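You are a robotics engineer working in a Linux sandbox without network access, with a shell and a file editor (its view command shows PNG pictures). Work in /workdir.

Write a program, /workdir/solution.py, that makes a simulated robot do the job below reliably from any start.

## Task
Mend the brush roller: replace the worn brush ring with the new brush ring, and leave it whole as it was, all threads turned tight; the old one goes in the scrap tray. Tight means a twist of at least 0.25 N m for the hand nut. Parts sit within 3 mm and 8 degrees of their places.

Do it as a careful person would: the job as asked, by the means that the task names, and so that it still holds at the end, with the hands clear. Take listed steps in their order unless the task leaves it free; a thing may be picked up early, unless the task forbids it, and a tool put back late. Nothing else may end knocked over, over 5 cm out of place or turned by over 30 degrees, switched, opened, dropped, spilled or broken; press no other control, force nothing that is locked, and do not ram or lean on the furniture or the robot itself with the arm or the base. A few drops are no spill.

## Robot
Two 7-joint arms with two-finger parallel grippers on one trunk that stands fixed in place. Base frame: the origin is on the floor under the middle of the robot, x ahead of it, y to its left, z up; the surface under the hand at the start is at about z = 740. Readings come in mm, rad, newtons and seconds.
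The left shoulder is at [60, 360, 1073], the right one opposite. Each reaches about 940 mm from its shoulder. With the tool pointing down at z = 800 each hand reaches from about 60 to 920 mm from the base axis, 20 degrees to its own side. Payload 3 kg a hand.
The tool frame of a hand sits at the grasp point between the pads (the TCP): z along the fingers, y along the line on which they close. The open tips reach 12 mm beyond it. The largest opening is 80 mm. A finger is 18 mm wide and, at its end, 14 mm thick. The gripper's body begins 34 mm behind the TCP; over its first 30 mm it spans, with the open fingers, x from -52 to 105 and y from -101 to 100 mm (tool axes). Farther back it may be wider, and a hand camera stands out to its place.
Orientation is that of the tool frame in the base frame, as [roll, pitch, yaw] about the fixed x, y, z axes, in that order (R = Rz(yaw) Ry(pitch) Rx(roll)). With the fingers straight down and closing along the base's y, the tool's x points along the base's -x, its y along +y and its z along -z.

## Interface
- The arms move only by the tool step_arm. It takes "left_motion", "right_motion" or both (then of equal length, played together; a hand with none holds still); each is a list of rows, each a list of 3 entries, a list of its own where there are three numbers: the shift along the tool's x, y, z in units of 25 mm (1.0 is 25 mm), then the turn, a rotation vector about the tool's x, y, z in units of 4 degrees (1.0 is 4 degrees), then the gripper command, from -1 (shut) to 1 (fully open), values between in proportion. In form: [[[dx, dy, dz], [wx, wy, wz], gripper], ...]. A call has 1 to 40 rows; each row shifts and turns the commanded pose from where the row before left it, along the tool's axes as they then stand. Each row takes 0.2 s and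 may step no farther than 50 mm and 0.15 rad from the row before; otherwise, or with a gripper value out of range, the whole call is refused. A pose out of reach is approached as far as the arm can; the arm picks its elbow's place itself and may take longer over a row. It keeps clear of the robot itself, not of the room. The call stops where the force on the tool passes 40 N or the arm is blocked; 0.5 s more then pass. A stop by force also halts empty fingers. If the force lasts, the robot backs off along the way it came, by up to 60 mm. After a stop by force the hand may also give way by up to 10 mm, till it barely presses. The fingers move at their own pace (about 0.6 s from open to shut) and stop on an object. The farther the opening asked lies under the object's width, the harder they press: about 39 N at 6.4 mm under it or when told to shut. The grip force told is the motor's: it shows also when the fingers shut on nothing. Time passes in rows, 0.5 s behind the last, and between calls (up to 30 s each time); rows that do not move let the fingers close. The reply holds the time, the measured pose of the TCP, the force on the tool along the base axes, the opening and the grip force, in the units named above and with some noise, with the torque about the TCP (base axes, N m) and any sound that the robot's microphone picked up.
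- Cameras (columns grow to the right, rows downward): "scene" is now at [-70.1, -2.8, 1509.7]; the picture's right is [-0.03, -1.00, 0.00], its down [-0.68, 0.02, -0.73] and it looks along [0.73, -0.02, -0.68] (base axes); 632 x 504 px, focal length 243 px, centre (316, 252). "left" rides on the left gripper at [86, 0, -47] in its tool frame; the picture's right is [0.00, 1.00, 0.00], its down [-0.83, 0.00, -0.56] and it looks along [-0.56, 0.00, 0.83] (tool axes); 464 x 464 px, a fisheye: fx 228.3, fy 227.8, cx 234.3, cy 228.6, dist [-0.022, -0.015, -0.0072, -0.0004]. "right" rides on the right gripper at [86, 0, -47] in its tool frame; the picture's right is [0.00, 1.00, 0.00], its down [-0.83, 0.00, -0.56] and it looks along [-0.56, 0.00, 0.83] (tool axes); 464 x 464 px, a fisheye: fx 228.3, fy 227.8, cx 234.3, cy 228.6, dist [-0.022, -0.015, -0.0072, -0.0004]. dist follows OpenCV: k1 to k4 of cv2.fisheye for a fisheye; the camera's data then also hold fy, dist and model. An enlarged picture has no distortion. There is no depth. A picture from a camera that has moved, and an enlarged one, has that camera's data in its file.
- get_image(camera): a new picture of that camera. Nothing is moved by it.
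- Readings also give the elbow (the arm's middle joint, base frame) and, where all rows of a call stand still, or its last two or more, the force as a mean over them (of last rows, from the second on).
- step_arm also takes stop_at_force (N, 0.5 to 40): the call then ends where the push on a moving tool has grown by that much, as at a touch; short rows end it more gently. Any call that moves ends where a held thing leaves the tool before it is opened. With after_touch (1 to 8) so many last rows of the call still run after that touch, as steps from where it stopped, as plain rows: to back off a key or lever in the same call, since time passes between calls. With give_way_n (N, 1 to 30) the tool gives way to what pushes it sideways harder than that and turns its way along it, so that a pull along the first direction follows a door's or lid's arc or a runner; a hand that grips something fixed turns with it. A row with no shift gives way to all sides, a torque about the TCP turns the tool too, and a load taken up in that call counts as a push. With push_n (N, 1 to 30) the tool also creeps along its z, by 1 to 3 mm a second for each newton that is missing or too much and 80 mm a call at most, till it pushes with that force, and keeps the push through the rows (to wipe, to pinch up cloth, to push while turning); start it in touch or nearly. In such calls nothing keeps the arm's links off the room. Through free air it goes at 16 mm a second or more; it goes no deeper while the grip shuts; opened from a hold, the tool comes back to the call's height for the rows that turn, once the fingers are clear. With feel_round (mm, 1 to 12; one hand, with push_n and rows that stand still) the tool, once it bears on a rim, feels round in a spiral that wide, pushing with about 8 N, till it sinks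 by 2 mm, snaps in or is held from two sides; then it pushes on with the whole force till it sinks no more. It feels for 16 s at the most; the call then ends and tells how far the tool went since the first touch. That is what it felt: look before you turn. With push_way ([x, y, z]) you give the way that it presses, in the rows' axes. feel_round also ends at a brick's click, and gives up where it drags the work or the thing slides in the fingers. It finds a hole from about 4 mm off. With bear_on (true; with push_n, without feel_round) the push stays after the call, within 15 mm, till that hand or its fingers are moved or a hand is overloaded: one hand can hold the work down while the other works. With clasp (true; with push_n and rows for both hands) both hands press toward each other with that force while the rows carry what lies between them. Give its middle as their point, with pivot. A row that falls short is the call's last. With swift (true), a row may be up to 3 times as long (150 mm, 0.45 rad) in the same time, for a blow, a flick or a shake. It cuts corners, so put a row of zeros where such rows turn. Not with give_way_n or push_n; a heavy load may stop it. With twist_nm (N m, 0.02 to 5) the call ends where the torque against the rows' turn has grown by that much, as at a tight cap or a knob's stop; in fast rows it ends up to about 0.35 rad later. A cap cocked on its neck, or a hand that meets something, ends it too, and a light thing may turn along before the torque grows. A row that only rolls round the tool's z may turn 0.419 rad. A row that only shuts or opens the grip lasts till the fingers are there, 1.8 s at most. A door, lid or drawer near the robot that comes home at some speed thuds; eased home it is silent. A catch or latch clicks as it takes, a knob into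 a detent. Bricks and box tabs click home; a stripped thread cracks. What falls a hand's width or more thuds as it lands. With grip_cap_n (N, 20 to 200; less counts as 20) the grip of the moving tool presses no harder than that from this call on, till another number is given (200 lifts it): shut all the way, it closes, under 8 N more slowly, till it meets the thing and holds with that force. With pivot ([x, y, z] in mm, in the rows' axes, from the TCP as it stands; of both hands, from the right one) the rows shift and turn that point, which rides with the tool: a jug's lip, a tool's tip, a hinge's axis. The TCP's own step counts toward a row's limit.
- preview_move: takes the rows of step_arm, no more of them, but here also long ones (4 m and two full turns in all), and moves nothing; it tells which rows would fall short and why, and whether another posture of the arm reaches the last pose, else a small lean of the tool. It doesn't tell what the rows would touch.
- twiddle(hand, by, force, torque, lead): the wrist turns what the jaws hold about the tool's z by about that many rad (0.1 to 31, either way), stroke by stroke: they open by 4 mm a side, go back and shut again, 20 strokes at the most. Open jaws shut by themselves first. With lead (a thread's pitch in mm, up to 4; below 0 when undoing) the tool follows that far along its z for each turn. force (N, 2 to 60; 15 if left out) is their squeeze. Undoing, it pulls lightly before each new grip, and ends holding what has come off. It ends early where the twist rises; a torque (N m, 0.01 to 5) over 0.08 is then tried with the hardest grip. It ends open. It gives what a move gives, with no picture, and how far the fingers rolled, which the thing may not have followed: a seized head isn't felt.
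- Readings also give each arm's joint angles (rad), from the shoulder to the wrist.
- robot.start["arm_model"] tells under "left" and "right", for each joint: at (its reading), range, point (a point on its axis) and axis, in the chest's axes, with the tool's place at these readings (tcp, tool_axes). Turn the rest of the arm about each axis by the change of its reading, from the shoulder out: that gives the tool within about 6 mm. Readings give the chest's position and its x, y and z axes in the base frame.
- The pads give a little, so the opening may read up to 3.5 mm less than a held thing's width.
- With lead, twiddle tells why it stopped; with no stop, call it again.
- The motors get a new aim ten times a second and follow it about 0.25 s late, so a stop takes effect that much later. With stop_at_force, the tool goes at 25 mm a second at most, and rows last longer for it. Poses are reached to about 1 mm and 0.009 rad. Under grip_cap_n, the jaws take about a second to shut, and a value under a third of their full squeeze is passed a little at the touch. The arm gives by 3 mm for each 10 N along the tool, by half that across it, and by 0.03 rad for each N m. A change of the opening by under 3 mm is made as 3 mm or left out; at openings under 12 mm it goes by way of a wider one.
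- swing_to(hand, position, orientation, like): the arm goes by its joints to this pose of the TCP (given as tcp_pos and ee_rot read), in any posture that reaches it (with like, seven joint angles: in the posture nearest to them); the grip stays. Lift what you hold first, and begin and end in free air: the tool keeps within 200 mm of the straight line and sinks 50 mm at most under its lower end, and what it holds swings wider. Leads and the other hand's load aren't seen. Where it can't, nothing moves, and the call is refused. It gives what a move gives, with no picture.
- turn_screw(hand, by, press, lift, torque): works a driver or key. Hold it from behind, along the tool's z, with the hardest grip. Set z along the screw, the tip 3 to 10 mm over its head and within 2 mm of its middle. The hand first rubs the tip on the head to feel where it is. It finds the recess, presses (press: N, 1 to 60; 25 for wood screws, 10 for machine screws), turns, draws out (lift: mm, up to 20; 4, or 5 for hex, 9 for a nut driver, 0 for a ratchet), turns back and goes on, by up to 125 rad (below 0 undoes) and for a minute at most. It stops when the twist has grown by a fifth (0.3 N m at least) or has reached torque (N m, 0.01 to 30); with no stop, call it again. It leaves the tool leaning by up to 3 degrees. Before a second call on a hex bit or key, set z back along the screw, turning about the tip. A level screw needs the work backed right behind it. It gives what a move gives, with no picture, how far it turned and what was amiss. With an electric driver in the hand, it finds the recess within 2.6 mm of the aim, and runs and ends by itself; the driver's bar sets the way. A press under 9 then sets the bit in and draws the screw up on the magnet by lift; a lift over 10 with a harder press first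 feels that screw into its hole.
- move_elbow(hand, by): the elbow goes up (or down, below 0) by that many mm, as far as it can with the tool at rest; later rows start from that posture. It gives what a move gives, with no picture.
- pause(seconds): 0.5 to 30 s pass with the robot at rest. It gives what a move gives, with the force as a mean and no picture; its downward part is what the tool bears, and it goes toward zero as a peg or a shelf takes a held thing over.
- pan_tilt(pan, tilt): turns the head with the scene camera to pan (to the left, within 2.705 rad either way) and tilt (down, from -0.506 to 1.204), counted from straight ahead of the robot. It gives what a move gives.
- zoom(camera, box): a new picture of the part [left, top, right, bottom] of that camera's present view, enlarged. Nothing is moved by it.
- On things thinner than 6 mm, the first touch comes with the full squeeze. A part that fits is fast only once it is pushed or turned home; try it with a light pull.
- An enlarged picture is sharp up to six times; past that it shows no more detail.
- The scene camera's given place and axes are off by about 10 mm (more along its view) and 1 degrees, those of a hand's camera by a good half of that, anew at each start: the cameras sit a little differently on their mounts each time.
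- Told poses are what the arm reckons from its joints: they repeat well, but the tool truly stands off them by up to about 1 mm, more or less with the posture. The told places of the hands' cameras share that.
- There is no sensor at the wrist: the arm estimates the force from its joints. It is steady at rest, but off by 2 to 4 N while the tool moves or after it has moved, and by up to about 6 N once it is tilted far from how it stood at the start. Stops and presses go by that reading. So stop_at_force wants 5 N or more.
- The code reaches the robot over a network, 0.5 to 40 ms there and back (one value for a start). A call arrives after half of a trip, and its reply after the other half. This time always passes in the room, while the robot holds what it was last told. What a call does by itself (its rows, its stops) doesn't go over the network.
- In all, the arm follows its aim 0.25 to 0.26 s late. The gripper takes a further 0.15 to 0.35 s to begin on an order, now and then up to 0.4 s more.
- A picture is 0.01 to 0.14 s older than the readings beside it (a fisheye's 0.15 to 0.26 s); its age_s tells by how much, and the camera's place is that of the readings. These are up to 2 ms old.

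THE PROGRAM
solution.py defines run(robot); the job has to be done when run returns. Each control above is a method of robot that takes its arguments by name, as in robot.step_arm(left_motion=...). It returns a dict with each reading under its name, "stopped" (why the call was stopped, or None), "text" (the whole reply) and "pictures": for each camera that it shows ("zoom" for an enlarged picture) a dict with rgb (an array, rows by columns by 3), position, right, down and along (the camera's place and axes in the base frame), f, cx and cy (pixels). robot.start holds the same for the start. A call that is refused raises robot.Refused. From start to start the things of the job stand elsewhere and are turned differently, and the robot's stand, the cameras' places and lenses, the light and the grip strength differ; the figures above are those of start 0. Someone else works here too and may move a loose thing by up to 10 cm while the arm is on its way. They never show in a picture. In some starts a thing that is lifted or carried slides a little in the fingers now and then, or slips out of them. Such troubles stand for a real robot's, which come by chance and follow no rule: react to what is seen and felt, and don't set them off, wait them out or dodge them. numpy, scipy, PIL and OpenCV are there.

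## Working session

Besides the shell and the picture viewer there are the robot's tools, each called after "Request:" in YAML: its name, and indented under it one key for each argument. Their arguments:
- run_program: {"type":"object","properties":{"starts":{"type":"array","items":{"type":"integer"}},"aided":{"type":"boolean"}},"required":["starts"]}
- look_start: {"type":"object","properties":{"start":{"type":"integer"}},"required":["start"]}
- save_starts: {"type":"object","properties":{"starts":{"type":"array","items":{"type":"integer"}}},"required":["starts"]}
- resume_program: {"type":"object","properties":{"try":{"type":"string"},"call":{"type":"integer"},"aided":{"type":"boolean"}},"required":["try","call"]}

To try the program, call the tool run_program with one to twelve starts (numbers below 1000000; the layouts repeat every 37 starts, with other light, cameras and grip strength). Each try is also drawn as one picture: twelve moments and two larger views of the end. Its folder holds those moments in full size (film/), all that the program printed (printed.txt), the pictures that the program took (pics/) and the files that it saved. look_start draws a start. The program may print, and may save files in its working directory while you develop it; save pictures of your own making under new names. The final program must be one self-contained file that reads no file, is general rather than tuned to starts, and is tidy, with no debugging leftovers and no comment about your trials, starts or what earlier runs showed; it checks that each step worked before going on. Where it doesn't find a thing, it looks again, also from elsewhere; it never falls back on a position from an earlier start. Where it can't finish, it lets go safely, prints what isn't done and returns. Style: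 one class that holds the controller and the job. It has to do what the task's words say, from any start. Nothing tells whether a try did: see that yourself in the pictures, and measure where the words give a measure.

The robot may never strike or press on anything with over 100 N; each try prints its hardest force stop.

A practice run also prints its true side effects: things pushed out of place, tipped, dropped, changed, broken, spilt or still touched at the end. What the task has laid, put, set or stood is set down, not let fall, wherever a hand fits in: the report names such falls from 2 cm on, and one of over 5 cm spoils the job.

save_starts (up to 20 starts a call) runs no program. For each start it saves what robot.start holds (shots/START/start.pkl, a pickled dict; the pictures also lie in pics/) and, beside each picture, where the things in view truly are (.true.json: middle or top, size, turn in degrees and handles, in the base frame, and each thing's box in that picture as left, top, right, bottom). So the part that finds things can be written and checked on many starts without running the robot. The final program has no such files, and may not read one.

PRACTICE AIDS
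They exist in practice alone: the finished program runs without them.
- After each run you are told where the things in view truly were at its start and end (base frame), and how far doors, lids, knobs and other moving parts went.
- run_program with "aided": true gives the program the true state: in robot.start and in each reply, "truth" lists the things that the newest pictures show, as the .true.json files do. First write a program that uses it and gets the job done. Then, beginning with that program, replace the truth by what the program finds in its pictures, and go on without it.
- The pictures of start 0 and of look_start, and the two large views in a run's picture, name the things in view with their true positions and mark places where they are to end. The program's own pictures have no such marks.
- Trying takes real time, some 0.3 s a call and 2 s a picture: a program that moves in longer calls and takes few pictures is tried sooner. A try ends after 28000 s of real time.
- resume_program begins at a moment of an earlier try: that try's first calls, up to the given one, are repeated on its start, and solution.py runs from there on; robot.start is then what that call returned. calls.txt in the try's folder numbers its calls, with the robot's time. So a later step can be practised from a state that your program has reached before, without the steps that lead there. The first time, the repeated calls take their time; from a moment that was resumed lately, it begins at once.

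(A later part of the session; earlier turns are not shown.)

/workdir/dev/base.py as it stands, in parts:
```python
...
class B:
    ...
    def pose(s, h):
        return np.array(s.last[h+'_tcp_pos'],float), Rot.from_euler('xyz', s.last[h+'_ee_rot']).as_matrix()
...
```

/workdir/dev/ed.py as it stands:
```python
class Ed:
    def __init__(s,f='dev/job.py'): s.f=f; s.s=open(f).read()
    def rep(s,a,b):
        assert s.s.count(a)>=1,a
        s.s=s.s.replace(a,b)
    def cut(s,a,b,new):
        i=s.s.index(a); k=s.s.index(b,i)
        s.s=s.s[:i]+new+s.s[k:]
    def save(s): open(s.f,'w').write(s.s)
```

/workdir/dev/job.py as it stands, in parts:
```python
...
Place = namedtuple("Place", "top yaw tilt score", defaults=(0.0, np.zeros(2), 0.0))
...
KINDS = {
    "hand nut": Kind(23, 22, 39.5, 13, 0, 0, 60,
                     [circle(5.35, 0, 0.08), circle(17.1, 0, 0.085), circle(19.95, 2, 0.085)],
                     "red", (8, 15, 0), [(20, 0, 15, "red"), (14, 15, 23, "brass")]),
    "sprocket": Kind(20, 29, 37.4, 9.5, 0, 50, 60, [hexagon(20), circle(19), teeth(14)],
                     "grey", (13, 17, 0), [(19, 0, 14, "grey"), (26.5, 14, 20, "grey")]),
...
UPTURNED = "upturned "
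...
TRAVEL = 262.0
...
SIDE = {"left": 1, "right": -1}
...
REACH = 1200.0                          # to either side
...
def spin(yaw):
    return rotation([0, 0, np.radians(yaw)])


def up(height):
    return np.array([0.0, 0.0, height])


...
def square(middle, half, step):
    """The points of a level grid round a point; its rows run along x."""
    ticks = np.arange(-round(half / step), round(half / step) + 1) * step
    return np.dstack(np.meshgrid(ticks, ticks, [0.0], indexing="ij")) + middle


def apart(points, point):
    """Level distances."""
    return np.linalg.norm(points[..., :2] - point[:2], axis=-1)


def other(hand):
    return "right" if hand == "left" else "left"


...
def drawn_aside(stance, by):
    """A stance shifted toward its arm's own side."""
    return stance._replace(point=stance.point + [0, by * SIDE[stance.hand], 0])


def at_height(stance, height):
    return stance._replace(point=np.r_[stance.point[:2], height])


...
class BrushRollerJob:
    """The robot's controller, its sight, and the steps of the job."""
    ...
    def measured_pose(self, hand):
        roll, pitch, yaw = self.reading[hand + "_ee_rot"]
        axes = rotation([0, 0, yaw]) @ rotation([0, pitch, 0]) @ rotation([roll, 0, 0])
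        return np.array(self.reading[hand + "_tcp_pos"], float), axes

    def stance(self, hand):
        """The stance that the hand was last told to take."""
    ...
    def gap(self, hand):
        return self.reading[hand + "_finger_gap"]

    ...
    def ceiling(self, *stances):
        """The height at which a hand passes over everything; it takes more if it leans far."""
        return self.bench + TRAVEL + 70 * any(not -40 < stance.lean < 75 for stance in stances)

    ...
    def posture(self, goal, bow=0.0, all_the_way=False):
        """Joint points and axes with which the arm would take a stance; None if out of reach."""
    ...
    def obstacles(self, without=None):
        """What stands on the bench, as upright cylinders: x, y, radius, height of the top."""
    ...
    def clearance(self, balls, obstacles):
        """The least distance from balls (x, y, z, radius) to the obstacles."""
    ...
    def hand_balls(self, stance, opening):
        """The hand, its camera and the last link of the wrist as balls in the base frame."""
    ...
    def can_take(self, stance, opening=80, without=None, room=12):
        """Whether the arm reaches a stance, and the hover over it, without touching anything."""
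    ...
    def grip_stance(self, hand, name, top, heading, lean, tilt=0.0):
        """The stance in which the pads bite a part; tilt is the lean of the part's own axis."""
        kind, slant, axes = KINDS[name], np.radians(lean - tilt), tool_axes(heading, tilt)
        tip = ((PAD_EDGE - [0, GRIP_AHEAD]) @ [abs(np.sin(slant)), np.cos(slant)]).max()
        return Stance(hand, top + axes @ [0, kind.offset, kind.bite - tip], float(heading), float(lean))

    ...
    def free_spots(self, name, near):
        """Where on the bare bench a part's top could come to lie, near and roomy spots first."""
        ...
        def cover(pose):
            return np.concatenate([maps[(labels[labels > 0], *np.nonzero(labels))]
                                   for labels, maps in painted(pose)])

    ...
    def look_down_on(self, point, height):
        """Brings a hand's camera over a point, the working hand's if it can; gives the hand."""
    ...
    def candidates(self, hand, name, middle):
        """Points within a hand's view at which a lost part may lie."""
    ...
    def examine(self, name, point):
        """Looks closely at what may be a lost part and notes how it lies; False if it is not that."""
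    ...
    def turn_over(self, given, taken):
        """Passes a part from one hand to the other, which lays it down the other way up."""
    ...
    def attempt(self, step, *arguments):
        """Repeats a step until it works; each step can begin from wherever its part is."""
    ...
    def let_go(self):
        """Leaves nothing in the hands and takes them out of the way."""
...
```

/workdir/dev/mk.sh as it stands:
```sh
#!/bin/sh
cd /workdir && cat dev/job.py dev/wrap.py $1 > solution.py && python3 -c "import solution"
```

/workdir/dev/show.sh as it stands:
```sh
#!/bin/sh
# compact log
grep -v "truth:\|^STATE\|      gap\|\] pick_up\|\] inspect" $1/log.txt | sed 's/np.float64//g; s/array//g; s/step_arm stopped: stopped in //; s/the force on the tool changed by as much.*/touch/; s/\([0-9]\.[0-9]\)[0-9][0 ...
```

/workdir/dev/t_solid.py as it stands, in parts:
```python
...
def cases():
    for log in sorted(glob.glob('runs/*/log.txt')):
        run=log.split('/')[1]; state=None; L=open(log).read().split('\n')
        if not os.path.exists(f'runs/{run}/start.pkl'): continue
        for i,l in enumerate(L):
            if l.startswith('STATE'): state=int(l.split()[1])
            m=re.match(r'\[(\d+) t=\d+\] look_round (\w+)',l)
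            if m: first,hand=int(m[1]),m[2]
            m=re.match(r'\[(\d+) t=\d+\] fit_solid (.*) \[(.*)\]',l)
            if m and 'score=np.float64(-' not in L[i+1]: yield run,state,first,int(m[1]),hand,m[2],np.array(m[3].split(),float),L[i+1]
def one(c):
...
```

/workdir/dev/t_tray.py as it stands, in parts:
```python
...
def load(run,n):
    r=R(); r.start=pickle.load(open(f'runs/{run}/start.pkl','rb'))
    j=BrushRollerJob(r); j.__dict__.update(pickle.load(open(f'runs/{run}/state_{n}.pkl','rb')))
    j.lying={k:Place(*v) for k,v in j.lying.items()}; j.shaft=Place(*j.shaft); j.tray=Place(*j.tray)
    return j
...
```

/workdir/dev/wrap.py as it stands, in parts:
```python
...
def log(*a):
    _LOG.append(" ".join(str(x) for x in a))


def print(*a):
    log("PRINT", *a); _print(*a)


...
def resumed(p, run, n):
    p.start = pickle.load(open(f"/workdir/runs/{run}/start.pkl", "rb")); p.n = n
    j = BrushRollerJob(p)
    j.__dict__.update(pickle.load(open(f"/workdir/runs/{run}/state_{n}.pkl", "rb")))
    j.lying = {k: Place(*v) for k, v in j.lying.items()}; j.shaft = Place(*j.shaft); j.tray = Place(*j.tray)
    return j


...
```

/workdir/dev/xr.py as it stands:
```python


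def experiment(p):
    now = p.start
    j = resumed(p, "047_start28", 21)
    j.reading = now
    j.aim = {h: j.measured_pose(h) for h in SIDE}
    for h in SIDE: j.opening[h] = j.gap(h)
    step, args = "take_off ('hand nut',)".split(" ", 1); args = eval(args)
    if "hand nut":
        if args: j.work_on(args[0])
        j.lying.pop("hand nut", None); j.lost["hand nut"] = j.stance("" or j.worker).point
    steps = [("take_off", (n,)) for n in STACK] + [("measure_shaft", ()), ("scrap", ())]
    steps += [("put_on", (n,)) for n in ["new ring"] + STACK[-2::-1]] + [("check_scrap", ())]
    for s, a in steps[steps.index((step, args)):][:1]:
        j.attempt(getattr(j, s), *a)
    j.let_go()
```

```bash
cd /workdir && sed -i 's/state=None; L=/state=first=None; L=/; s/if m and .score=np/if m and first and '"'"'score=np/' dev/t_solid.py && OMP_NUM_THREADS=1 python dev/t_solid.py; grep -l fit_solid runs/*/log.txt
```

```text
056_start70 851 sprocket [774.4 -71.3 789.4] tilt [-98.5 109.5] score 0.95 around 0.68   old 4(0.9615944666909355)) cpu 1.2
056_start70 982 sprocket [763.  -85.5 807.9] tilt [ 29.1 -40.6] score 0.93 around 0.74   old 4(0.9217382349912471)) cpu 2.2
056_start70 1073 sprocket [772.  -91.4 808.7] tilt [ 37.  -17.8] score 0.91 around 0.74   old 4(0.9153564505707517)) cpu 1.8
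056_start70 1222 sprocket [778.1 -84.7 809.1] tilt [ 32.2 -16.3] score 0.92 around 0.72   old 4(0.9077659795960857)) cpu 2.1
056_start70 1386 sprocket [778.7 -85.6 804.5] tilt [ 30.7 -27.1] score 0.85 around 0.65   old 4(0.8368989620843041)) cpu 1.7
runs/024_start8/log.txt
runs/035_start9/log.txt
runs/036_start24/log.txt
runs/039_start15/log.txt
runs/046_start24/log.txt
runs/047_start33/log.txt
runs/056_start70/log.txt
```

```bash
cd /workdir && ls dev; ls runs/047_start33 runs/046_start24 runs/039_start15 runs/036_start24 runs/035_start9 | head -80; grep -n "look_round" runs/047_start33/log.txt | head -3; cat dev/res.sh; tail -40 dev/wrap.py
```

```text
base.py
cat.py
coarse.py
e1.py
e2.py
e3.py
e4.py
e5.py
e6.py
ed.py
errs.py
grid.py
job.py
job_v1.py
job_v2.py
job_v3.py
job_v4.py
job_v5.py
job_v6.py
job_v7.py
job_v8.py
job_v9.py
kin.py
mk.sh
off.py
rect.py
res.sh
show.sh
t_cal.py
t_coarse.py
t_solid.py
t_tray.py
t_tray2.py
t_wood.py
wrap.py
x1.py
x10.py
x2.py
x3.py
x4.py
x5.py
x5a.py
x6.py
x6a.py
x7.py
x8.py
x9.py
xr.py
runs/035_start9:
calls.txt
film
film.png
log.txt
pics
printed.txt
solution.py
start.pkl
state_279.pkl
state_299.pkl
state_357.pkl
state_376.pkl
state_414.pkl
state_434.pkl
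state_490.pkl
state_527.pkl

runs/036_start24:
calls.txt
film
film.png
log.txt
pics
printed.txt
solution.py
start.pkl
state_25.pkl

runs/039_start15:
calls.txt
film
film.png
log.txt
pics
printed.txt
solution.py
start.pkl
state_101.pkl
state_120.pkl
state_142.pkl
state_161.pkl
state_17.pkl
state_180.pkl
state_183.pkl
state_242.pkl
state_279.pkl
state_298.pkl
state_318.pkl
state_337.pkl
state_356.pkl
state_375.pkl
state_83.pkl

runs/046_start24:
calls.txt
film
film.png
log.txt
pics
printed.txt
solution.py
start.pkl
state_138.pkl
state_146.pkl
state_25.pkl

runs/047_start33:
calls.txt
film
film.png
log.txt
pics
printed.txt
solution.py
start.pkl
state_31.pkl
state_52.pkl
state_71.pkl
state_91.pkl
#!/bin/sh
# dev/res.sh RUN STATE [lost-name]  : resume at the step saved in STATE, optional lost part, run the rest
cd /workdir
STEP=$(grep "^STATE $2 " runs/$1/log.txt | cut -d' ' -f3-)
cat > dev/xr.py <<EOT


def experiment(p):
    now = p.start
    j = resumed(p, "$1", $2)
    j.reading = now
    j.aim = {h: j.measured_pose(h) for h in SIDE}
    for h in SIDE: j.opening[h] = j.gap(h)
    step, args = "$STEP".split(" ", 1); args = eval(args)
    if "$3":
        if args: j.work_on(args[0])
        j.lying.pop("$3", None); j.lost["$3"] = j.stance("${4:-}" or j.worker).point
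    steps = [("take_off", (n,)) for n in STACK] + [("measure_shaft", ()), ("scrap", ())]
    steps += [("put_on", (n,)) for n in ["new ring"] + STACK[-2::-1]] + [("check_scrap", ())]
    for s, a in steps[steps.index((step, args)):][:${N:-99}]:
        j.attempt(getattr(j, s), *a)
    j.let_go()
EOT
sh dev/mk.sh dev/xr.py
    state["reading"] = {x: y for x, y in self.reading.items() if x != "pictures"}
    if step.__name__ != "get_bearings":
        log(f"STATE {self.robot.n} {step.__name__} {a}")
        if not _SAVED: pickle.dump(self.robot.start, open("start.pkl", "wb")); _SAVED.append(1)
        pickle.dump(state, open(f"state_{self.robot.n}.pkl", "wb"))
    return _attempt(self, step, *a, **k)


_SAVED = []
BrushRollerJob.attempt = attempt
_seen = {}
_init = Trouble.__init__


def _count(self, text):
    _init(self, text)
    _seen[text] = _seen.get(text, 0) + 1
    if _seen[text] > (1 if "nut is not seen in its place" in text else 3): raise KeyboardInterrupt(text)


Trouble.__init__ = _count


def resumed(p, run, n):
    p.start = pickle.load(open(f"/workdir/runs/{run}/start.pkl", "rb")); p.n = n
    j = BrushRollerJob(p)
    j.__dict__.update(pickle.load(open(f"/workdir/runs/{run}/state_{n}.pkl", "rb")))
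    j.lying = {k: Place(*v) for k, v in j.lying.items()}; j.shaft = Place(*j.shaft); j.tray = Place(*j.tray)
    return j


def run(robot):
    p = Proxy(robot)
    try:
        if "experiment" in globals(): experiment(p)
        else: BrushRollerJob(p).run()
    except BaseException:
        print(traceback.format_exc()[-500:])
    print("END", p.n, "calls, clock", p.clock, "cpu", round(time.process_time()))
    open("log.txt", "w").write("\n".join(_LOG) + "\n")
```

```bash
cd /workdir && sed -i 's/\] look_round (/\] (?:look_round|sight) (/' dev/t_solid.py && OMP_NUM_THREADS=1 python dev/t_solid.py
```

```text
024_start8 79 hand nut [531.7  76.3 757.2] tilt [ 33.3 -89.7] score 0.85 around 0.01   old 4(0.5971223021582733)) cpu 3.6
035_start9 mismatch 160 55
035_start9 mismatch 160 55
035_start9 mismatch 160 55
039_start15 65 hand nut [581.9 126.4 759.9] tilt [-79.4  34.3] score 0.82 around 0.01   old 4(0.5018610421836228)) cpu 4.1
046_start24 mismatch 55 42
047_start33 146 top ring [427.1  30.6 784.8] tilt [-16.2   1.3] score 0.93 around 0.04   old 64(0.910770717923932)) cpu 6.0
047_start33 195 top ring [436.1  10.8 746.3] tilt [ 113.  -119.2] score 0.87 around 0.02   old 4(0.8846435368174499)) cpu 5.2
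047_start33 248 top ring [428.2  27.1 784.9] tilt [-10.5   4.3] score 0.92 around 0.03   old 64(0.899245582688108)) cpu 3.2
047_start33 329 top ring [428.5  26.8 785.4] tilt [-10.5   4.8] score 0.93 around 0.03   old 4(0.9102564102564102)) cpu 3.7
047_start33 378 top ring [441.2   7.5 783.4] tilt [-7.  11.5] score 0.90 around 0.04   old 4(0.8930593836131295)) cpu 3.3
047_start33 430 top ring [411.8  22.7 786.1] tilt [-13.6   3. ] score 0.92 around 0.02   old 4(0.8907315186384954)) cpu 3.8
047_start33 480 top ring [426.3  16.5 785.8] tilt [-8.9  7.2] score 0.92 around 0.02   old 4(0.8948105189481051)) cpu 3.3
056_start70 851 sprocket [774.4 -71.3 789.4] tilt [-98.5 109.5] score 0.95 around 0.68   old 4(0.9615944666909355)) cpu 1.2
056_start70 982 sprocket [763.  -85.5 807.9] tilt [ 29.1 -40.6] score 0.93 around 0.74   old 4(0.9217382349912471)) cpu 2.2
056_start70 1073 sprocket [772.  -91.4 808.7] tilt [ 37.  -17.8] score 0.91 around 0.74   old 4(0.9153564505707517)) cpu 1.8
056_start70 1222 sprocket [778.1 -84.7 809.1] tilt [ 32.2 -16.3] score 0.92 around 0.72   old 4(0.9077659795960857)) cpu 2.1
056_start70 1386 sprocket [778.7 -85.6 804.5] tilt [ 30.7 -27.1] score 0.85 around 0.65   old 4(0.8368989620843041)) cpu 1.7
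```

```bash
cd /workdir && cat > /tmp/e2.py <<'E'
import sys; sys.path.insert(0,'dev')
from ed import Ed
e=Ed()
e.rep('''        self.around = np.mean(around > 0)
        return Place(top, 0.0, -pose[4] * spin(pose[3])[:2, 1], cover(pose).mean())
''','''        return Place(top, 0.0, -pose[4] * spin(pose[3])[:2, 1], cover(pose).mean() - np.mean(around > 0))
''')
e.rep('''"""The pose in which a part's shape best covers its colours in several views."""''',
'''"""The pose in which a part's shape best covers its colours; it scores if it also stands out."""''')
e.cut('''        tried = []
        lookouts =''','''    # ------------------------------------------------------------------ handling parts''','''        for shift in ([0, 0, 0], [90, 90, 0]):
            tried = []
            lookouts = square(near + shift, 2 * REACH, 180).reshape(-1, 3)
            for lookout in sorted(lookouts, key=lambda point: apart(point, near)):
                on_bench = apart(self.bare[self.bare[:, 2] > 0], lookout).min() < 100
                hand = on_bench and self.look_down_on(lookout, TRAVEL)
                for point in self.candidates(hand, name, lookout) if hand else ():
                    if all(apart(point, earlier) > 25 for earlier in tried):
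                        tried.append(point)
                        if self.examine(name, point):
                            return
        raise LookupError(f"the {name} is nowhere on the bench")

''')
e.rep('''except (Trouble, self.robot.Refused) as trouble:''','''except (Trouble, LookupError, self.robot.Refused) as trouble:''')
e.rep('''        if abs(goal.heading - start.heading) + abs(goal.lean - start.lean) > 70:
            return False
        for share in np.linspace(0, 1, 9):
''','''        turns_far = abs(goal.heading - start.heading) + abs(goal.lean - start.lean) > 70
        if turns_far and not hold:
            return False
        for share in np.linspace(0, 1, 25 if turns_far else 9):
''')
e.save()
E
python /tmp/e2.py && awk 'length>106' dev/job.py; grep STATE runs/056_start70/log.txt | tail -2; N=9 sh dev/res.sh 056_start70 312; grep -l "turn_over" runs/05*/log.txt
```

```text
STATE 292 put_on ('end disc',)
STATE 312 put_on ('sprocket',)
runs/050_start33/log.txt
runs/056_start70/log.txt
runs/056_start72/log.txt
runs/056_start78/log.txt
```

Request:
resume_program:
  try: "runs/056_start70"
  call: 312
  aided: true

```text
start 70: the program ran to its end; ended at 1090 s after 66 calls; force stops 0; side effects: none; picture: runs/057_start70/film.png
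truly, at the start (base frame, mm): brush ring middle [597.0, -10.0, 790.0], turned -90.0 degrees; brush ring middle [592.0, 164.0, 756.0], turned 10.0 degrees; brush ring middle [597.0, -10.0, 878.0], turned -90.0 degrees; end disc middle [597.0, -10.0, 902.0], turned -90.0 degrees; sprocket middle [597.0, -10.0, 920.0], turned -90.0 degrees; hand nut middle [597.0, -10.0, 941.0], turned -90.0 degrees; worn brush ring middle [597.0, -10.0, 834.0], turned -90.0 degrees; scrap tray top [770.0, -274.0, 744.0], turned -120.0 degrees; leaflet middle [826.0, 122.0, 873.0], turned -90.0 degrees; electric cross screwdriver middle [716.0, 560.0, 899.0], turned -90.0 degrees; soft finger middle [616.0, 458.0, 797.0], turned -90.0 degrees
truly, at the end (base frame, mm): brush ring middle [597.0, -10.0, 790.0], turned -90.0 degrees; brush ring middle [597.0, -9.0, 834.0], turned 30.0 degrees; brush ring middle [597.0, -10.0, 878.0], turned -90.0 degrees; end disc middle [597.0, -9.0, 902.0], turned -90.0 degrees; sprocket middle [597.0, -10.0, 920.0], turned -90.0 degrees; hand nut middle [597.0, -10.0, 941.0], turned -138.0 degrees; worn brush ring middle [774.0, -277.0, 760.0], turned -93.0 degrees; scrap tray top [770.0, -274.0, 744.0], turned -120.0 degrees; air elbow middle [521.0, 530.0, 764.0], turned -90.0 degrees; air elbow middle [521.0, 482.0, 764.0], turned -90.0 degrees; electric cross screwdriver middle [716.0, 560.0, 899.0], turned -90.0 degrees; soft finger middle [616.0, 516.0, 797.0], turned -90.0 degrees; soft finger middle [616.0, 574.0, 797.0], turned -90.0 degrees; cover screw middle [527.0, 580.0, 758.0], turned -90.0 degrees; soft finger middle [616.0, 458.0, 797.0], turned -90.0 degrees; cover screw middle [527.0, 620.0, 758.0], turned -90.0 degrees
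truly, parts that move: way bar (green end pushed in: it drives in; red: o slides from -5 (shut) to 5 (open) mm: 5 at the start, 5 to 5 on the way, 5 at the end
trying again: the sprocket slipped out of the fingers
END 378 calls, clock 1089.9 cpu 5
```

```bash
cd /workdir && sh dev/show.sh runs/057_start70 200; for r in 056_start72 056_start78; do echo; echo $r; grep -B8 -A12 "turn_over" runs/$r/log.txt | grep -E "STATE|SLIP|turn_over|meeting|set_down|TROUBLE" | cut -c1-160; grep STATE runs/$r/log.txt | tr '\n' ' '; done
```

```text
[312 t=0] put_on sprocket
[314 t=803] sight left sprocket [417.9 82.7 761.8]
 -> [417.6 82.7 761.8] yaw -1.1 tilt [0. 0.] score 0.91 ERR [0.6 0.7 1.8] yawerr -0.1 truetilt 0 cpu 0.2 share 1.00
[315 t=803] grasp sprocket left -90.5 50
[320 t=812] slide_on sprocket
[320 t=812] line_up sprocket
 SLIP at [418.0, 84.6, 996.7] [400.7, -519.6, 1146.1] 0.0 63.2
 [321 t=814] row 11 (left hand): the held thing left the tool; the commanded pose is now the measured one
 [321] heard: thud
 line_up TROUBLE the sprocket slipped out of the fingers
 slide_on TROUBLE the sprocket slipped out of the fingers
 put_on TROUBLE the sprocket slipped out of the fingers
PRINT trying again: the sprocket slipped out of the fingers
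[325 t=820] search sprocket [418. 81.5 994.1]
[326 t=823] candidates left sprocket [418. 81.5 994.1]
 -> [([564. , 85.5, 761.8]), ([555. , 84.5, 761.8]), ([572. , 83.5, 751.8])] cpu 1.1
[327 t=823] examine sprocket [564. 85.5 761.8]
[329 t=829] sight left sprocket [564. 85.5 761.8] 30 xyzwt
 -> [565.7 86.4 760.2] yaw 0.9 tilt [0.6 0.6] score 0.84 ERR [-0.3 0.4 0.2] yawerr -0.1 truetilt 0 cpu 0.3 share 1.00
[330 t=829] sight left upturned sprocket [564. 85.5 761.8] 30 xyzwt
 -> [565.8 86.8 758.8] yaw 0.7 tilt [-2. -0.1] score 0.59 ERR [-0.2 0.8 -1.2] yawerr -0.3 truetilt 0 cpu 0.2 share 0.96
 -> True cpu 0.5
[331 t=829] put_on sprocket
[334 t=835] sight left sprocket [565.7 86.4 761.8]
 -> [565.9 86.1 761.8] yaw 0.9 tilt [0. 0.] score 0.93 ERR [-0.1 0.1 1.8] yawerr -0.1 truetilt 0 cpu 0.2 share 1.00
[335 t=835] grasp sprocket left -88.6 50
[341 t=846] slide_on sprocket
[341 t=846] line_up sprocket
[343 t=851] sight left sprocket [ 597.5 -9.3 1003.5] 10 xyzwt
 -> [ 597.8 -9.7 1002.3] yaw -0.3 tilt [0.4 0.8] score 0.73 ERR [0.8 0.3 0.3] yawerr -0.3 truetilt 1 cpu 0.2 share 1.00
 [348 t=860] row 9 (left hand): touch
[349 t=862] find_on_shaft sprocket
[351 t=864] sight left sprocket [597.5 -9.3 931.8] 6 xyzw
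 -> [597.3 -9.4 930.8] yaw -0.3 tilt [0. 0.] score 0.93 ERR [0.3 0.6 0.8] yawerr -0.3 truetilt 0 cpu 0.2 share 1.00
[352 t=864] put_on hand nut
[354 t=872] sight left hand nut [398.6 -0. 764.8]
 -> [398.4 0.1 764.8] yaw -2.5 tilt [0. 0.] score 0.84 ERR [0.4 0.1 2.3] yawerr -0.5 truetilt 0 cpu 0.2 share 1.00
[355 t=872] grasp hand nut left -181.9 0
[360 t=880] screw_on
[360 t=880] line_up hand nut
[362 t=886] sight left hand nut [ 597.5 -9.3 1009.8] 10 xyzwt
 -> [ 598.6 -9.4 1008.9] yaw -0.8 tilt [0.5 0.4] score 0.67 ERR [ 1.6 -0.4 0.4] yawerr -0.8 truetilt 0 cpu 0.2 share 0.99
 [365 t=890] row 11 (left hand): touch
 FEEL ['the left tool went since the first touch: [0.1, 0.0, 0.0]'] [597.2, -9.5, 961.7] [400.5, -519.7, 1146.3]
 [366 t=899] row 3 (left hand): it sank and bears again, or is held from two sides; the commanded pose is now the measured one
 [369 t=1059] twiddle stopped: the twist at the wrist rose to the torque asked for
[369 t=1059] find_on_shaft hand nut
[371 t=1070] sight left hand nut [597.5 -9.3 954.8] 6 xyzw
 -> [598.7 -9.3 952.9] yaw 11.5 tilt [0. 0.] score 0.77 ERR [1.7 0.7 0.4] yawerr -0.5 truetilt 0 cpu 0.2 share 1.00
[373 t=1077] look_for_tray right 180.0 0
 -> Place(top=([ 773.7, -273.2, 745.8]), yaw=60, tilt=([0., 0.]), score=1.2) [([770.0, -274.0, 744.0], -120.0)]
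[375 t=1081] sight right worn ring [ 773.7 -278.9 777.8]
 -> [ 774.3 -278.3 777.8] yaw -3.3 tilt [0. 0.] score 0.91 ERR [ 0.3 -1.3 1.8] yawerr -0.3 truetilt 0 cpu 0.3 share 0.66
PRINT END 378 calls, clock 1089.9 cpu 5

056_start72
[334 t=843] turn_over upturned hand nut hand nut
[343 t=862] meeting left hand nut
[355 t=906] set_down [547.   40.  763.8] right 180.1783840875196 0.0
STATE 21 take_off ('hand nut',) STATE 42 take_off ('sprocket',) STATE 62 take_off ('end disc',) STATE 81 take_off ('top ring',) STATE 100 take_off ('spacer',) STATE 119 take_off ('worn ring',) STATE 137 measure_shaft () STATE 140 scrap () STATE 200 put_on ('new ring',) STATE 220 put_on ('spacer',) STATE 239 put_on ('top ring',) STATE 276 put_on ('end disc',) STATE 295 put_on ('sprocket',) STATE 314 put_on ('hand nut',) STATE 386 check_scrap () 
056_start78
[47 t=278] turn_over upturned hand nut hand nut
[56 t=295] meeting right hand nut
[68 t=338] set_down [496.9 -20.  763.5] left -180.0 0.0
STATE 27 take_off ('hand nut',) STATE 114 take_off ('sprocket',) STATE 134 take_off ('end disc',) STATE 154 take_off ('top ring',) STATE 173 take_off ('spacer',) STATE 192 take_off ('worn ring',) STATE 211 measure_shaft () STATE 214 scrap () STATE 237 put_on ('new ring',) STATE 275 put_on ('spacer',) STATE 294 put_on ('top ring',) STATE 313 put_on ('end disc',) STATE 333 put_on ('sprocket',) STATE 352 put_on ('hand nut',) STATE 371 check_scrap () 
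```

```bash
cd /workdir && for f in dev/x[0-9]*.py; do echo "== $f"; cat $f | grep -v '^$' | head -30; done | head -220
```

```text
== dev/x1.py
def experiment(p):
    j = resumed(p, "018_start0", 128)
    j.clutter = j.clutter[np.linalg.norm(j.clutter[:, :2] - j.tray.top[:2], axis=1) > 130]
    for name in ("hand nut", "sprocket", "end disc", "top ring"):
        try:
            j.turn_over(name, UPTURNED + name)
        except Trouble as t:
            print(name, t)
        for h in SIDE: log("gap", h, j.gap(h))
        p.get_image(camera="scene")
        if j.held: break
        j.lost.clear()
== dev/x10.py
def experiment(p):
    now = p.start
    j = resumed(p, "047_start33", 91)
    j.reading = now
    j.aim = {h: j.measured_pose(h) for h in SIDE}
    j.opening["right"] = j.gap("right")
    j.work_on("top ring")
    j.lost["top ring"] = j.stance("right").point
    j.attempt(j.take_off, "top ring")
    j.let_go()
== dev/x2.py
def experiment(p):
    j = resumed(p, "018_start0", 128)
    j.clutter = j.clutter[np.linalg.norm(j.clutter[:, :2] - j.tray.top[:2], axis=1) > 130]
    h = "left"
    def tr(name): return [(t["centre"], t["yaw"], t["tilt"]) for t in p.truth if t["name"] == TN.get(name, name) and t["centre"][0] < 560]
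    for name, off, depth in (("top ring", 0, 24), ("top ring", 36.5, 26), ("top ring", 35, 26), ("end disc", 26, 15), ("end disc", 24, 15)):
        try:
            pl = j.inspect(name, h, -180., 0.)
        except Trouble as t:
            j.recover(); pl = j.inspect(name, h, -180., 0.)
        j.set_jaws(h, 80)
        g = Stance(h, pl.top + [-off, 0, 7 - depth], -180., 0.)
        j.go(raised(g, 40)); ok = j.move(g, SLOW, 8)
        log("TRY", name, off, "ok", ok, j.stance(h).point - g.point, j.reading["left_ft_force"])
        p.get_image(camera=h); log(tr(name))
        if ok:
            j.set_jaws(h, 0); p.get_image(camera=h); log("  gap", j.gap(h), j.reading["left_finger_force"], tr(name))
            j.move(raised(g, 30), STEADY); p.get_image(camera=h); log("  lifted gap", j.gap(h), tr(name))
            j.move(g, STEADY, 8); j.set_jaws(h, 80)
        j.move(raised(g, 70)); p.get_image(camera=h); log("  after", tr(name))
== dev/x3.py
def experiment(p):
    j = resumed(p, "018_start0", 128)
    j.clutter = j.clutter[np.linalg.norm(j.clutter[:, :2] - j.tray.top[:2], axis=1) > 130]
    h = "left"
    def tr(name): return [(t["centre"], t["yaw"], t["tilt"]) for t in p.truth if t["name"] == TN.get(name, name) and t["centre"][0] < 560]
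    for name, yaw, offs in (("top ring", 0, (0, 1.5, -1.5, -3)), ("top ring", 30, (0, 1.5, -1.5, -3)), ("end disc", 0, (0, 1.5, -1.5, -3))):
      for off in offs:
        try:
            pl = j.inspect(name, h, -180., 0.)
        except Trouble as t:
            j.recover(); pl = j.inspect(name, h, -180., 0.)
        j.set_jaws(h, 50)
        hd = -180 + pl.yaw + yaw
        g = Stance(h, pl.top + tool_axes(hd, 0) @ [0, j.gap(h) / 2 + 7 + off, -7], hd, 0.)
        j.go(raised(g, 10)); ok = j.move(raised(g, -12), 1, 6)
        d = g.point[2] - j.stance(h).point[2]
        p.zoom(camera=h, box=[100, 200, 360, 460])
        log("TRY", name, yaw, off, "ok", ok, "depth", round(d, 1), "seen", pl.top, tr(name))
        j.move(raised(g, 70))
== dev/x4.py
_take_off = BrushRollerJob.take_off
def take_off(self, name):
    _take_off(self, name)
    for n in [name] + (["new ring"] if name == "worn ring" else []):
        log("ABSENT TEST", n)
        log("ABSENT RESULT", n, self.find_on_shaft(n))
BrushRollerJob.take_off = take_off
== dev/x5.py
def experiment(p):
    j = resumed(p, RUN, N)
    j.attempt(j.scrap)
    j.let_go()
== dev/x5a.py
def experiment(p):
    j = resumed(p, RUN, N)
    j.attempt(j.scrap)
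    j.let_go()
RUN, N = "024_start8", 269
== dev/x6.py
def drop(j, name, roll, spot, lean=90., height=125):
    h = j.worker
    if name.startswith(UPTURNED): name = name[len(UPTURNED):]
    j.attempt(j.take_up, name) if KINDS[name].lean else j.attempt(j.pick_up, name, [h], [35])
    st = Stance(h, np.r_[spot, j.bench + 262], -90. * SIDE[h], lean)
    j.rise(h, j.bench + 262); j.go(st, bow=0.1); j.go(at_height(st, j.bench + 190))
    aim = j.aim[h]
    n = int(abs(roll) / 7.5)
    turn = np.array([0, 0, np.radians(7.5) * SIDE[h]])
    q = j.reading[h + "_joint angles"][6]
    j.play(h, [(np.zeros(3), turn)] * n)
    down = j.measured_pose(h)[1].T @ up(-(190 - height) / 5)
    j.play(h, [(down, np.zeros(3))] * 5)
    log("DROP from", j.measured_pose(h)[0], q, j.reading[h + "_joint angles"], j.reading["stopped"])
    j.release(h); j.hold_still(h, 5)
    j.play(h, [(-down, np.zeros(3))] * 5)
    j.play(h, [(np.zeros(3), -turn)] * n)
    j.aim[h] = j.measured_pose(h)
    j.rise(h, j.bench + 262)
    j.lost[name] = st.point
    j.robot.get_image(camera="scene")
def truth(j, name):
    return [(t["centre"], t["yaw"], t["tilt"]) for t in j.robot.truth if t["name"] == TN.get(name, name) and "centre" in t]
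def experiment(p):
    j = resumed(p, RUN, N)
    for name, tilt in CASES:
        try:
            spot = next(j.free_spots(name, np.array([480., 0])))[:2]
            drop(j, name, tilt, spot)
            log("=== DROPPED", name, tilt, truth(j, name))
== dev/x6a.py
def drop(j, name, roll, spot, lean=90., height=125):
    h = j.worker
    if name.startswith(UPTURNED): name = name[len(UPTURNED):]
    j.attempt(j.take_up, name) if KINDS[name].lean else j.attempt(j.pick_up, name, [h], [35])
    st = Stance(h, np.r_[spot, j.bench + 262], -90. * SIDE[h], lean)
    j.rise(h, j.bench + 262); j.go(st, bow=0.1); j.go(at_height(st, j.bench + 190))
    aim = j.aim[h]
    n = int(abs(roll) / 7.5)
    turn = np.array([0, 0, np.radians(7.5) * SIDE[h]])
    q = j.reading[h + "_joint angles"][6]
    j.play(h, [(np.zeros(3), turn)] * n)
    down = j.measured_pose(h)[1].T @ up(-(190 - height) / 5)
    j.play(h, [(down, np.zeros(3))] * 5)
    log("DROP from", j.measured_pose(h)[0], q, j.reading[h + "_joint angles"], j.reading["stopped"])
    j.release(h); j.hold_still(h, 5)
    j.play(h, [(-down, np.zeros(3))] * 5)
    j.play(h, [(np.zeros(3), -turn)] * n)
    j.aim[h] = j.measured_pose(h)
    j.rise(h, j.bench + 262)
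    j.lost[name] = st.point
    j.robot.get_image(camera="scene")
def truth(j, name):
    return [(t["centre"], t["yaw"], t["tilt"]) for t in j.robot.truth if t["name"] == TN.get(name, name) and "centre" in t]
def experiment(p):
    j = resumed(p, RUN, N)
    for name, tilt in CASES:
        try:
            spot = next(j.free_spots("top ring", np.array([380., -200])))[:2]
            drop(j, name, tilt, spot)
            log("=== DROPPED", name, tilt, truth(j, name))
== dev/x7.py
def why(j, stance, opening, name):
    ob = j.obstacles(name); balls = j.hand_balls(stance, opening)
    po = j.posture(stance); hi = j.posture(at_height(stance, j.bench + TRAVEL))
    fc = None
    if po is not None:
        points, hinges = po; elbow, wrist = points[3], points[4]
        fa = np.array([np.r_[wrist + s * (elbow - wrist) + o * hinges[5], r] for s in (0, 0.2, 0.4) for o, r in ((0, 62), (-85, 48))])
        fc = j.clearance(fa, ob), elbow, wrist
    return balls[balls[:, 3] == 0, 2].min() - j.bench, j.clearance(balls, ob), po is not None, hi is not None, fc
def experiment(p):
    now = p.start
    j = resumed(p, "039_start17", 188)
    j.reading = now
    j.aim = {h: j.measured_pose(h) for h in SIDE}
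    j.lying["new ring"] = Place(np.array([480.4, 119, 772.1]), 0.0)
    print(now["right_joint angles"], now["right_elbow"], j.stance("right"), p.start["arm_model"]["right"]["range"])
    for k in range(2):
        for h in (90, 150, 30):
            print(h, why(j, j.grip_stance("right", "new ring", j.lying["new ring"].top, h, 62), 63, "new ring"))
        j.retire("right")
== dev/x8.py
def experiment(p):
    now = p.start
    s24 = abs(now["left_tcp_pos"][0] - 697) < 30
    j = resumed(p, "036_start24", 25) if s24 else resumed(p, "039_start14", 407)
    j.reading = now
    j.aim = {h: j.measured_pose(h) for h in SIDE}
    j.opening["left"] = j.gap("left")
    if s24:
        j.bare, j.clutter = pickle.load(open("/workdir/runs/045_start24/map.pkl", "rb"))
    j.work_on("hand nut")
    j.lying.pop("hand nut", None); j.lost["hand nut"] = j.stance("left").point
    if s24:
        j.attempt(j.take_off, "hand nut")
        j.attempt(j.take_up, "hand nut"); j.attempt(j.park, "left")
    else:
        j.attempt(j.put_on, "hand nut")
    j.let_go()
== dev/x9.py
def experiment(p):
    j = BrushRollerJob(p)
    t = time.process_time()
    j.get_bearings()
    print("cpu", time.process_time() - t, j.bare[j.bare[:, 2] > 0].min(axis=0), j.bare[j.bare[:, 2] > 0].max(axis=0), len(j.clutter))
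    im = np.zeros((500, 800, 3), np.uint8)
    px = lambda q: (int(400 - q[1] / 3), int(450 - q[0] / 3))
    for q in j.bare:
        if q[2] > 0: cv2.circle(im, px(q), 2, (0, min(255, 80 + q[2]), 0), -1)
    for q in j.clutter: cv2.circle(im, px(q), 2, (int(min(255, q[3] - 700)), 0, int(min(255, 2 * (q[3] - 730)))), -1)
    cv2.imwrite("map.png", im)
    pickle.dump((j.bare, j.clutter), open("map.pkl", "wb"))
```

```bash
cd /workdir && cat > dev/x11.py <<'E'
CASES = {70: ("056_start70", 152), 72: ("056_start72", 137), 78: ("056_start78", 211)}
_travel = BrushRollerJob.travel
_go = BrushRollerJob.move


def mv(self, goal, *a, **k):
    if goal.hand in self.held: log("   CARRY", goal.hand, goal.point - up(self.bench), round(goal.heading), round(goal.lean), k)
    return _go(self, goal, *a, **k)


BrushRollerJob.move = mv


def nothing(): pass


def experiment(p):
    now = p.start
    def off(c):
        s = pickle.load(open(f"/workdir/runs/{c[0]}/state_{c[1]}.pkl", "rb"))["reading"]
        return sum(np.abs(np.subtract(s[h + "_tcp_pos"], now[h + "_tcp_pos"])).sum() for h in SIDE)
    j = resumed(p, *min(CASES.values(), key=off))
    j.reading = now
    j.aim = {h: j.measured_pose(h) for h in SIDE}
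    for h in SIDE: j.opening[h] = j.gap(h)
    for name in ("sprocket", "hand nut", "end disc", "top ring"):
        try:
            j.turn_over(name, UPTURNED + name)
        except Trouble as t:
            print(name, t)
        j.attempt(nothing)
    j.let_go()
E
sh dev/mk.sh dev/x11.py
```

```text
(no output)
```

Request:
resume_program:
  try: "runs/056_start70"
  call: 152
  aided: true

```text
start 70: the program ran to its end; ended at 963 s after 199 calls; force stops 0; side effects: none; picture: runs/058_start70/film.png
truly, at the start (base frame, mm): brush ring middle [597.0, -10.0, 790.0], turned -90.0 degrees; brush ring middle [592.0, 164.0, 756.0], turned 10.0 degrees; brush ring middle [597.0, -10.0, 878.0], turned -90.0 degrees; end disc middle [597.0, -10.0, 902.0], turned -90.0 degrees; sprocket middle [597.0, -10.0, 920.0], turned -90.0 degrees; hand nut middle [597.0, -10.0, 941.0], turned -90.0 degrees; worn brush ring middle [597.0, -10.0, 834.0], turned -90.0 degrees; scrap tray top [770.0, -274.0, 744.0], turned -120.0 degrees; leaflet middle [826.0, 122.0, 873.0], turned -90.0 degrees; electric cross screwdriver middle [716.0, 560.0, 899.0], turned -90.0 degrees; soft finger middle [616.0, 458.0, 797.0], turned -90.0 degrees
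truly, at the end (base frame, mm): brush ring middle [597.0, -10.0, 790.0], turned -90.0 degrees; spacer middle [597.0, -10.0, 812.0], turned -90.0 degrees; brush ring middle [592.0, 164.0, 756.0], turned 10.0 degrees; spacer middle [376.0, 160.0, 746.0], turned -89.0 degrees; brush ring middle [316.0, -54.0, 756.0], turned -92.0 degrees; end disc middle [417.0, -139.0, 748.0], turned -90.0 degrees; sprocket middle [435.0, 67.0, 750.0], turned -102.0 degrees; hand nut middle [419.0, -20.0, 751.0], turned 148.0 degrees; worn brush ring middle [497.0, -242.0, 756.0], turned -90.0 degrees; scrap tray top [770.0, -274.0, 744.0], turned -120.0 degrees; air elbow middle [521.0, 530.0, 764.0], turned -90.0 degrees; air elbow middle [521.0, 482.0, 764.0], turned -90.0 degrees; electric cross screwdriver middle [716.0, 560.0, 899.0], turned -90.0 degrees; soft finger middle [616.0, 516.0, 797.0], turned -90.0 degrees; soft finger middle [616.0, 574.0, 797.0], turned -90.0 degrees; cover screw middle [527.0, 580.0, 758.0], turned -90.0 degrees
trying again: the sprocket slipped out of the fingers
hand nut the hand nut slipped out of the fingers
end disc the end disc slipped out of the fingers
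top ring the top ring slipped out of the fingers
END 351 calls, clock 963.2 cpu 18
```

Request:
resume_program:
  try: "runs/056_start72"
  call: 137
  aided: true

```text
start 72: the program ran to its end; ended at 1050 s after 238 calls; force stops 0; side effects: none; picture: runs/059_start72/film.png
truly, at the start (base frame, mm): brush ring middle [747.0, 40.0, 790.0], turned -90.0 degrees; brush ring middle [722.0, 272.0, 756.0], turned -164.0 degrees; brush ring middle [747.0, 40.0, 878.0], turned -90.0 degrees; end disc middle [747.0, 40.0, 902.0], turned -90.0 degrees; sprocket middle [747.0, 40.0, 920.0], turned -90.0 degrees; hand nut middle [747.0, 40.0, 941.0], turned -90.0 degrees; worn brush ring middle [747.0, 40.0, 834.0], turned -90.0 degrees; scrap tray top [723.0, -185.0, 744.0], turned -125.0 degrees
truly, at the end (base frame, mm): brush ring middle [747.0, 40.0, 790.0], turned -90.0 degrees; spacer middle [747.0, 40.0, 812.0], turned -90.0 degrees; brush ring middle [722.0, 272.0, 756.0], turned -164.0 degrees; spacer middle [466.0, 220.0, 746.0], turned -90.0 degrees; brush ring middle [587.0, 100.0, 756.0], turned -90.0 degrees; end disc middle [528.0, -59.0, 748.0], turned -90.0 degrees; sprocket middle [486.0, 61.0, 750.0], turned -91.0 degrees; hand nut middle [627.0, -80.0, 751.0], turned -91.0 degrees; worn brush ring middle [506.0, -180.0, 756.0], turned -90.0 degrees; scrap tray top [723.0, -185.0, 744.0], turned -125.0 degrees
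sprocket the upturned sprocket slipped out of the fingers
hand nut the upturned hand nut slipped out of the fingers
trying again: the upturned hand nut slipped out of the fingers
end disc there is no room to turn the upturned end disc over
END 375 calls, clock 1049.5 cpu 21
```

```bash
cd /workdir && for r in 058_start70 059_start72; do echo "=== $r"; grep -E "turn_over|meeting|CARRY|SLIP|TROUBLE|heard|SHORT|stopped: .*(force|block)|PRINT" runs/$r/log.txt | sed 's/np.float64//g; s/array//g' | cut -c1-150 | head -150; done
```

```text
=== 058_start70
[152 t=0] turn_over sprocket upturned sprocket
[161 t=503] meeting left upturned sprocket
   CARRY left [417.5  82.4 150. ] -181 0 {}
   CARRY left [417.7  87.5 150. ] -90 90 {}
   CARRY right [417.7  71.  270. ] 90 90 {}
   CARRY right [437.7  80.  270. ] 180 0 {}
   CARRY right [437.7  80.   69. ] 180 0 {}
   CARRY right [437.7  80.   29. ] 180 0 {}
   CARRY right [437.7  80.   15. ] 180 0 {}
[218 t=634] turn_over upturned sprocket sprocket
[228 t=660] meeting left sprocket
   CARRY left [438.4  80.6 150. ] -187 0 {}
   CARRY left [417.7  89.  150. ] -90 90 {}
   CARRY right [417.7  72.5 270. ] 90 90 {}
   CARRY right [437.7  80.  270. ] 180 0 {}
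   CARRY right [437.7  80.   67.5] 180 0 {}
   SLIP at [399.5, 520.7, 1144.3] [437.6, 80.2, 904.4] 78.1 0.0
   [242] heard: thud
      set_down TROUBLE the sprocket slipped out of the fingers
      park TROUBLE the sprocket slipped out of the fingers
      turn_over TROUBLE the sprocket slipped out of the fingers
PRINT trying again: the sprocket slipped out of the fingers
[254 t=734] turn_over hand nut upturned hand nut
[264 t=758] meeting right upturned hand nut
   CARRY right [396.9  -2.3 230. ] 238 0 {}
   SLIP at [400.0, 520.0, 1145.3] [396.5, -1.6, 906.2] 78.1 0.0
      turn_over TROUBLE the hand nut slipped out of the fingers
PRINT hand nut the hand nut slipped out of the fingers
[276 t=784] turn_over upturned hand nut hand nut
[285 t=802] meeting left hand nut
   CARRY left [315.2  65.8 310. ] -190 0 {}
   CARRY left [417.7 253.5 310. ] -90 90 {}
   CARRY left [417.7 253.5 150. ] -90 90 {}
   CARRY right [417.9 233.3 269.7] 90 90 {}
   CARRY right [417.7 -20.  269.7] 180 0 {}
   CARRY right [417.7 -20.   67. ] 180 0 {}
   CARRY right [417.7 -20.   27. ] 180 0 {}
   CARRY right [417.7 -20.   13. ] 180 0 {}
[307 t=868] turn_over end disc upturned end disc
[315 t=879] meeting right upturned end disc
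   CARRY right [ 415.3 -140.9  190. ] 180 0 {}
   SLIP at [400.5, 520.5, 1145.5] [415.2, -141.1, 897.4] 49.1 0.0
      turn_over TROUBLE the end disc slipped out of the fingers
PRINT end disc the end disc slipped out of the fingers
[328 t=904] turn_over top ring upturned top ring
[338 t=930] meeting right upturned top ring
   CARRY right [315.7 -61.5 270. ] 180 0 {}
   CARRY right [417.7 245.5 270. ] 90 90 {}
   SLIP at [401.4, 520.1, 1145.9] [320.0, -46.8, 1015.4] 80.0 19.1
   [340] heard: thud
      turn_over TROUBLE the top ring slipped out of the fingers
PRINT top ring the top ring slipped out of the fingers
PRINT END 351 calls, clock 963.2 cpu 18
=== 059_start72
[137 t=0] turn_over sprocket upturned sprocket
[146 t=484] meeting left upturned sprocket
   CARRY left [527.5  79.  190. ] -180 0 {}
   CARRY left [507.   67.5 190. ] -90 90 {}
   CARRY left [507.   67.5 150. ] -90 90 {}
   CARRY right [506.   50.1 230.4] 90 90 {}
   CARRY right [487.   60.  230.4] 180 0 {}
   CARRY right [487.  60.  69.] 180 0 {}
   SLIP at [399.7, 519.5, 1143.9] [487.3, 59.4, 823.0] 59.2 24.0
   [161] heard: thud
      set_down TROUBLE the upturned sprocket slipped out of the fingers
      park TROUBLE the upturned sprocket slipped out of the fingers
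      turn_over TROUBLE the upturned sprocket slipped out of the fingers
PRINT sprocket the upturned sprocket slipped out of the fingers
[173 t=561] turn_over upturned sprocket sprocket
[182 t=578] meeting left sprocket
   CARRY left [487.1  59.9 190. ] -184 0 {}
   CARRY left [507.  69. 190.] -90 90 {}
   CARRY left [507.  69. 150.] -90 90 {}
   CARRY right [505.9  52.2 229.4] 90 90 {}
   CARRY right [487.   60.  229.4] 180 0 {}
   CARRY right [487.   60.   67.5] 180 0 {}
   CARRY right [487.   60.   27.5] 180 0 {}
   CARRY right [487.   60.   13.5] 180 0 {}
   [199 t=636] step_arm stopped: stopped in row 9 (right hand): the force on the tool changed by as much as was asked; the commanded pose now lies on 
[238 t=709] turn_over hand nut upturned hand nut
[248 t=734] meeting left upturned hand nut
   CARRY left [597.6  40.6 190. ] -170 0 {}
   CARRY left [567.   65.5 190. ] -90 90 {}
   CARRY left [567.   65.5 150. ] -90 90 {}
   CARRY right [567.   46.5 230. ] 90 90 {}
   CARRY right [567.  60. 230.] 180 0 {}
   CARRY right [567.  60.  75.] 180 0 {}
   CARRY right [567.  60.  35.] 180 0 {}
   SLIP at [399.5, 519.3, 1145.4] [566.6, 59.7, 804.4] 61.4 0.0
      set_down TROUBLE the upturned hand nut slipped out of the fingers
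      park TROUBLE the upturned hand nut slipped out of the fingers
      turn_over TROUBLE the upturned hand nut slipped out of the fingers
PRINT hand nut the upturned hand nut slipped out of the fingers
[276 t=813] turn_over upturned hand nut hand nut
[285 t=830] meeting left hand nut
   CARRY left [560.9  52.1 190. ] -177 0 {}
   SLIP at [560.8, 51.8, 905.0] [401.0, -519.8, 1146.2] 0.0 80.0
      turn_over TROUBLE the upturned hand nut slipped out of the fingers
PRINT trying again: the upturned hand nut slipped out of the fingers
[296 t=847] turn_over upturned hand nut hand nut
[305 t=864] meeting left hand nut
   CARRY left [561.6  51.1 190. ] -177 0 {}
   CARRY left [567.   73.5 190. ] -90 90 {}
   CARRY left [567.   73.5 150. ] -90 90 {}
   CARRY right [567.   54.5 332. ] 90 90 {}
   CARRY right [627. -80. 332.] 180 0 {}
   CARRY right [627. -80.  67.] 180 0 {}
   CARRY right [627. -80.  27.] 180 0 {}
   CARRY right [627. -80.  13.] 180 0 {}
[327 t=928] turn_over end disc upturned end disc
[335 t=943] meeting right upturned end disc
      meeting TROUBLE there is no room to turn the upturned end disc over
      turn_over TROUBLE there is no room to turn the upturned end disc over
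PRINT end disc there is no room to turn the upturned end disc over
   CARRY right [526.  -39.6  64. ] 180 0 {}
   CARRY right [527. -60.  64.] 180 0 {}
   CARRY right [527. -60.  24.] 180 0 {}
   CARRY right [527. -60.  10.] 180 0 {}
   [339 t=951] step_arm stopped: stopped in row 8 (right hand): the force on the tool changed by as much as was asked; the commanded pose now lies on 
[343 t=955] turn_over top ring upturned top ring
[353 t=979] meeting left upturned top ring
   CARRY left [566.5 179.3 262. ] -180 0 {}
   CARRY left [587.  154.5 262. ] -90 90 {}
   CARRY left [587. 100. 262.] -180 0 {}
   CARRY left [587.  100.   80.5] -180 0 {}
   CARRY left [587.  100.   40.5] -180 0 {}
   CARRY left [587.  100.   26.5] -180 0 {}
   [368 t=1035] step_arm stopped: stopped in row 9 (left hand): the force on the tool changed by as much as was asked; the commanded pose now lies on 
PRINT END 375 calls, clock 1049.5 cpu 21
```

```bash
cd /workdir && ls runs/059_start72/*.pkl; sed -n 1,3p runs/059_start72/calls.txt; wc -l runs/059_start72/calls.txt; cat > dev/x12.py <<'E'
def why(j, stance):
    ob = j.obstacles(); balls = j.hand_balls(stance, 80)
    if balls[balls[:, 3] == 0, 2].min() < j.bench + 3: return "b"
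    if j.clearance(balls, ob) < 12: return "c"
    if j.posture(stance) is None: return "r"
    if j.posture(at_height(stance, j.ceiling(stance))) is None: return "h"
    return "." if j.can_take(stance) else "f"


def experiment(p):
    now = p.start
    j = resumed(p, "056_start72", 137)
    j.__dict__.update({k: v for k, v in pickle.load(open("/workdir/runs/059_start72/state_276.pkl", "rb")).items() if k in ("bare",)}) if False else None
    j.reading = now
    j.aim = {h: j.measured_pose(h) for h in SIDE}
    j.lying["hand nut"] = Place(np.array([627, -80, 763.])); j.lying["sprocket"] = Place(np.array([486, 61, 760.])); j.lying.pop("end disc")
    print([j.stance(h) for h in SIDE])
    for giver, given, taken in (("right", "end disc", "upturned end disc"), ("right", "upturned end disc", "end disc"), ("left", "upturned end disc", "end disc"), ("right", "upturned top ring", "top ring"), ("left", "upturned top ring", "top ring")):
        slant = KINDS[given].lean if KINDS[given].offset else 0
        taker, end = other(giver), np.array([0, SIDE[giver] * KINDS[taken].height / 2, 0])
        spots = list(islice(j.free_spots(taken, np.array([480.0, 0.0])), 0, 80, 4))
        heading, tilt = (-270 * SIDE[giver], -90) if slant > 25 else (-90 * SIDE[giver], 90)
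        log(giver, given, [s[:2] for s in spots])
        for height in (150, 200, TRAVEL):
            row = []
            for spot in spots:
                middle = np.r_[spot[:2], j.bench + height]
                offer = j.grip_stance(giver, given, middle + end, heading, slant + tilt, tilt)
                take = j.grip_stance(taker, taken, middle - end, -90 * SIDE[taker], 90, 90)
                row.append("".join(why(j, drawn_aside(*way)) for way in product((offer, take), (0, 45, 90))))
            log("  ", height, " ".join(row))
E
sh dev/mk.sh dev/x12.py
```

```text
runs/059_start72/start.pkl
runs/059_start72/state_162.pkl
runs/059_start72/state_265.pkl
runs/059_start72/state_335.pkl
runs/059_start72/state_372.pkl
1 1.1 s pan_tilt
2 1.1 s get_image
3 10.6 s step_arm
375 runs/059_start72/calls.txt
```

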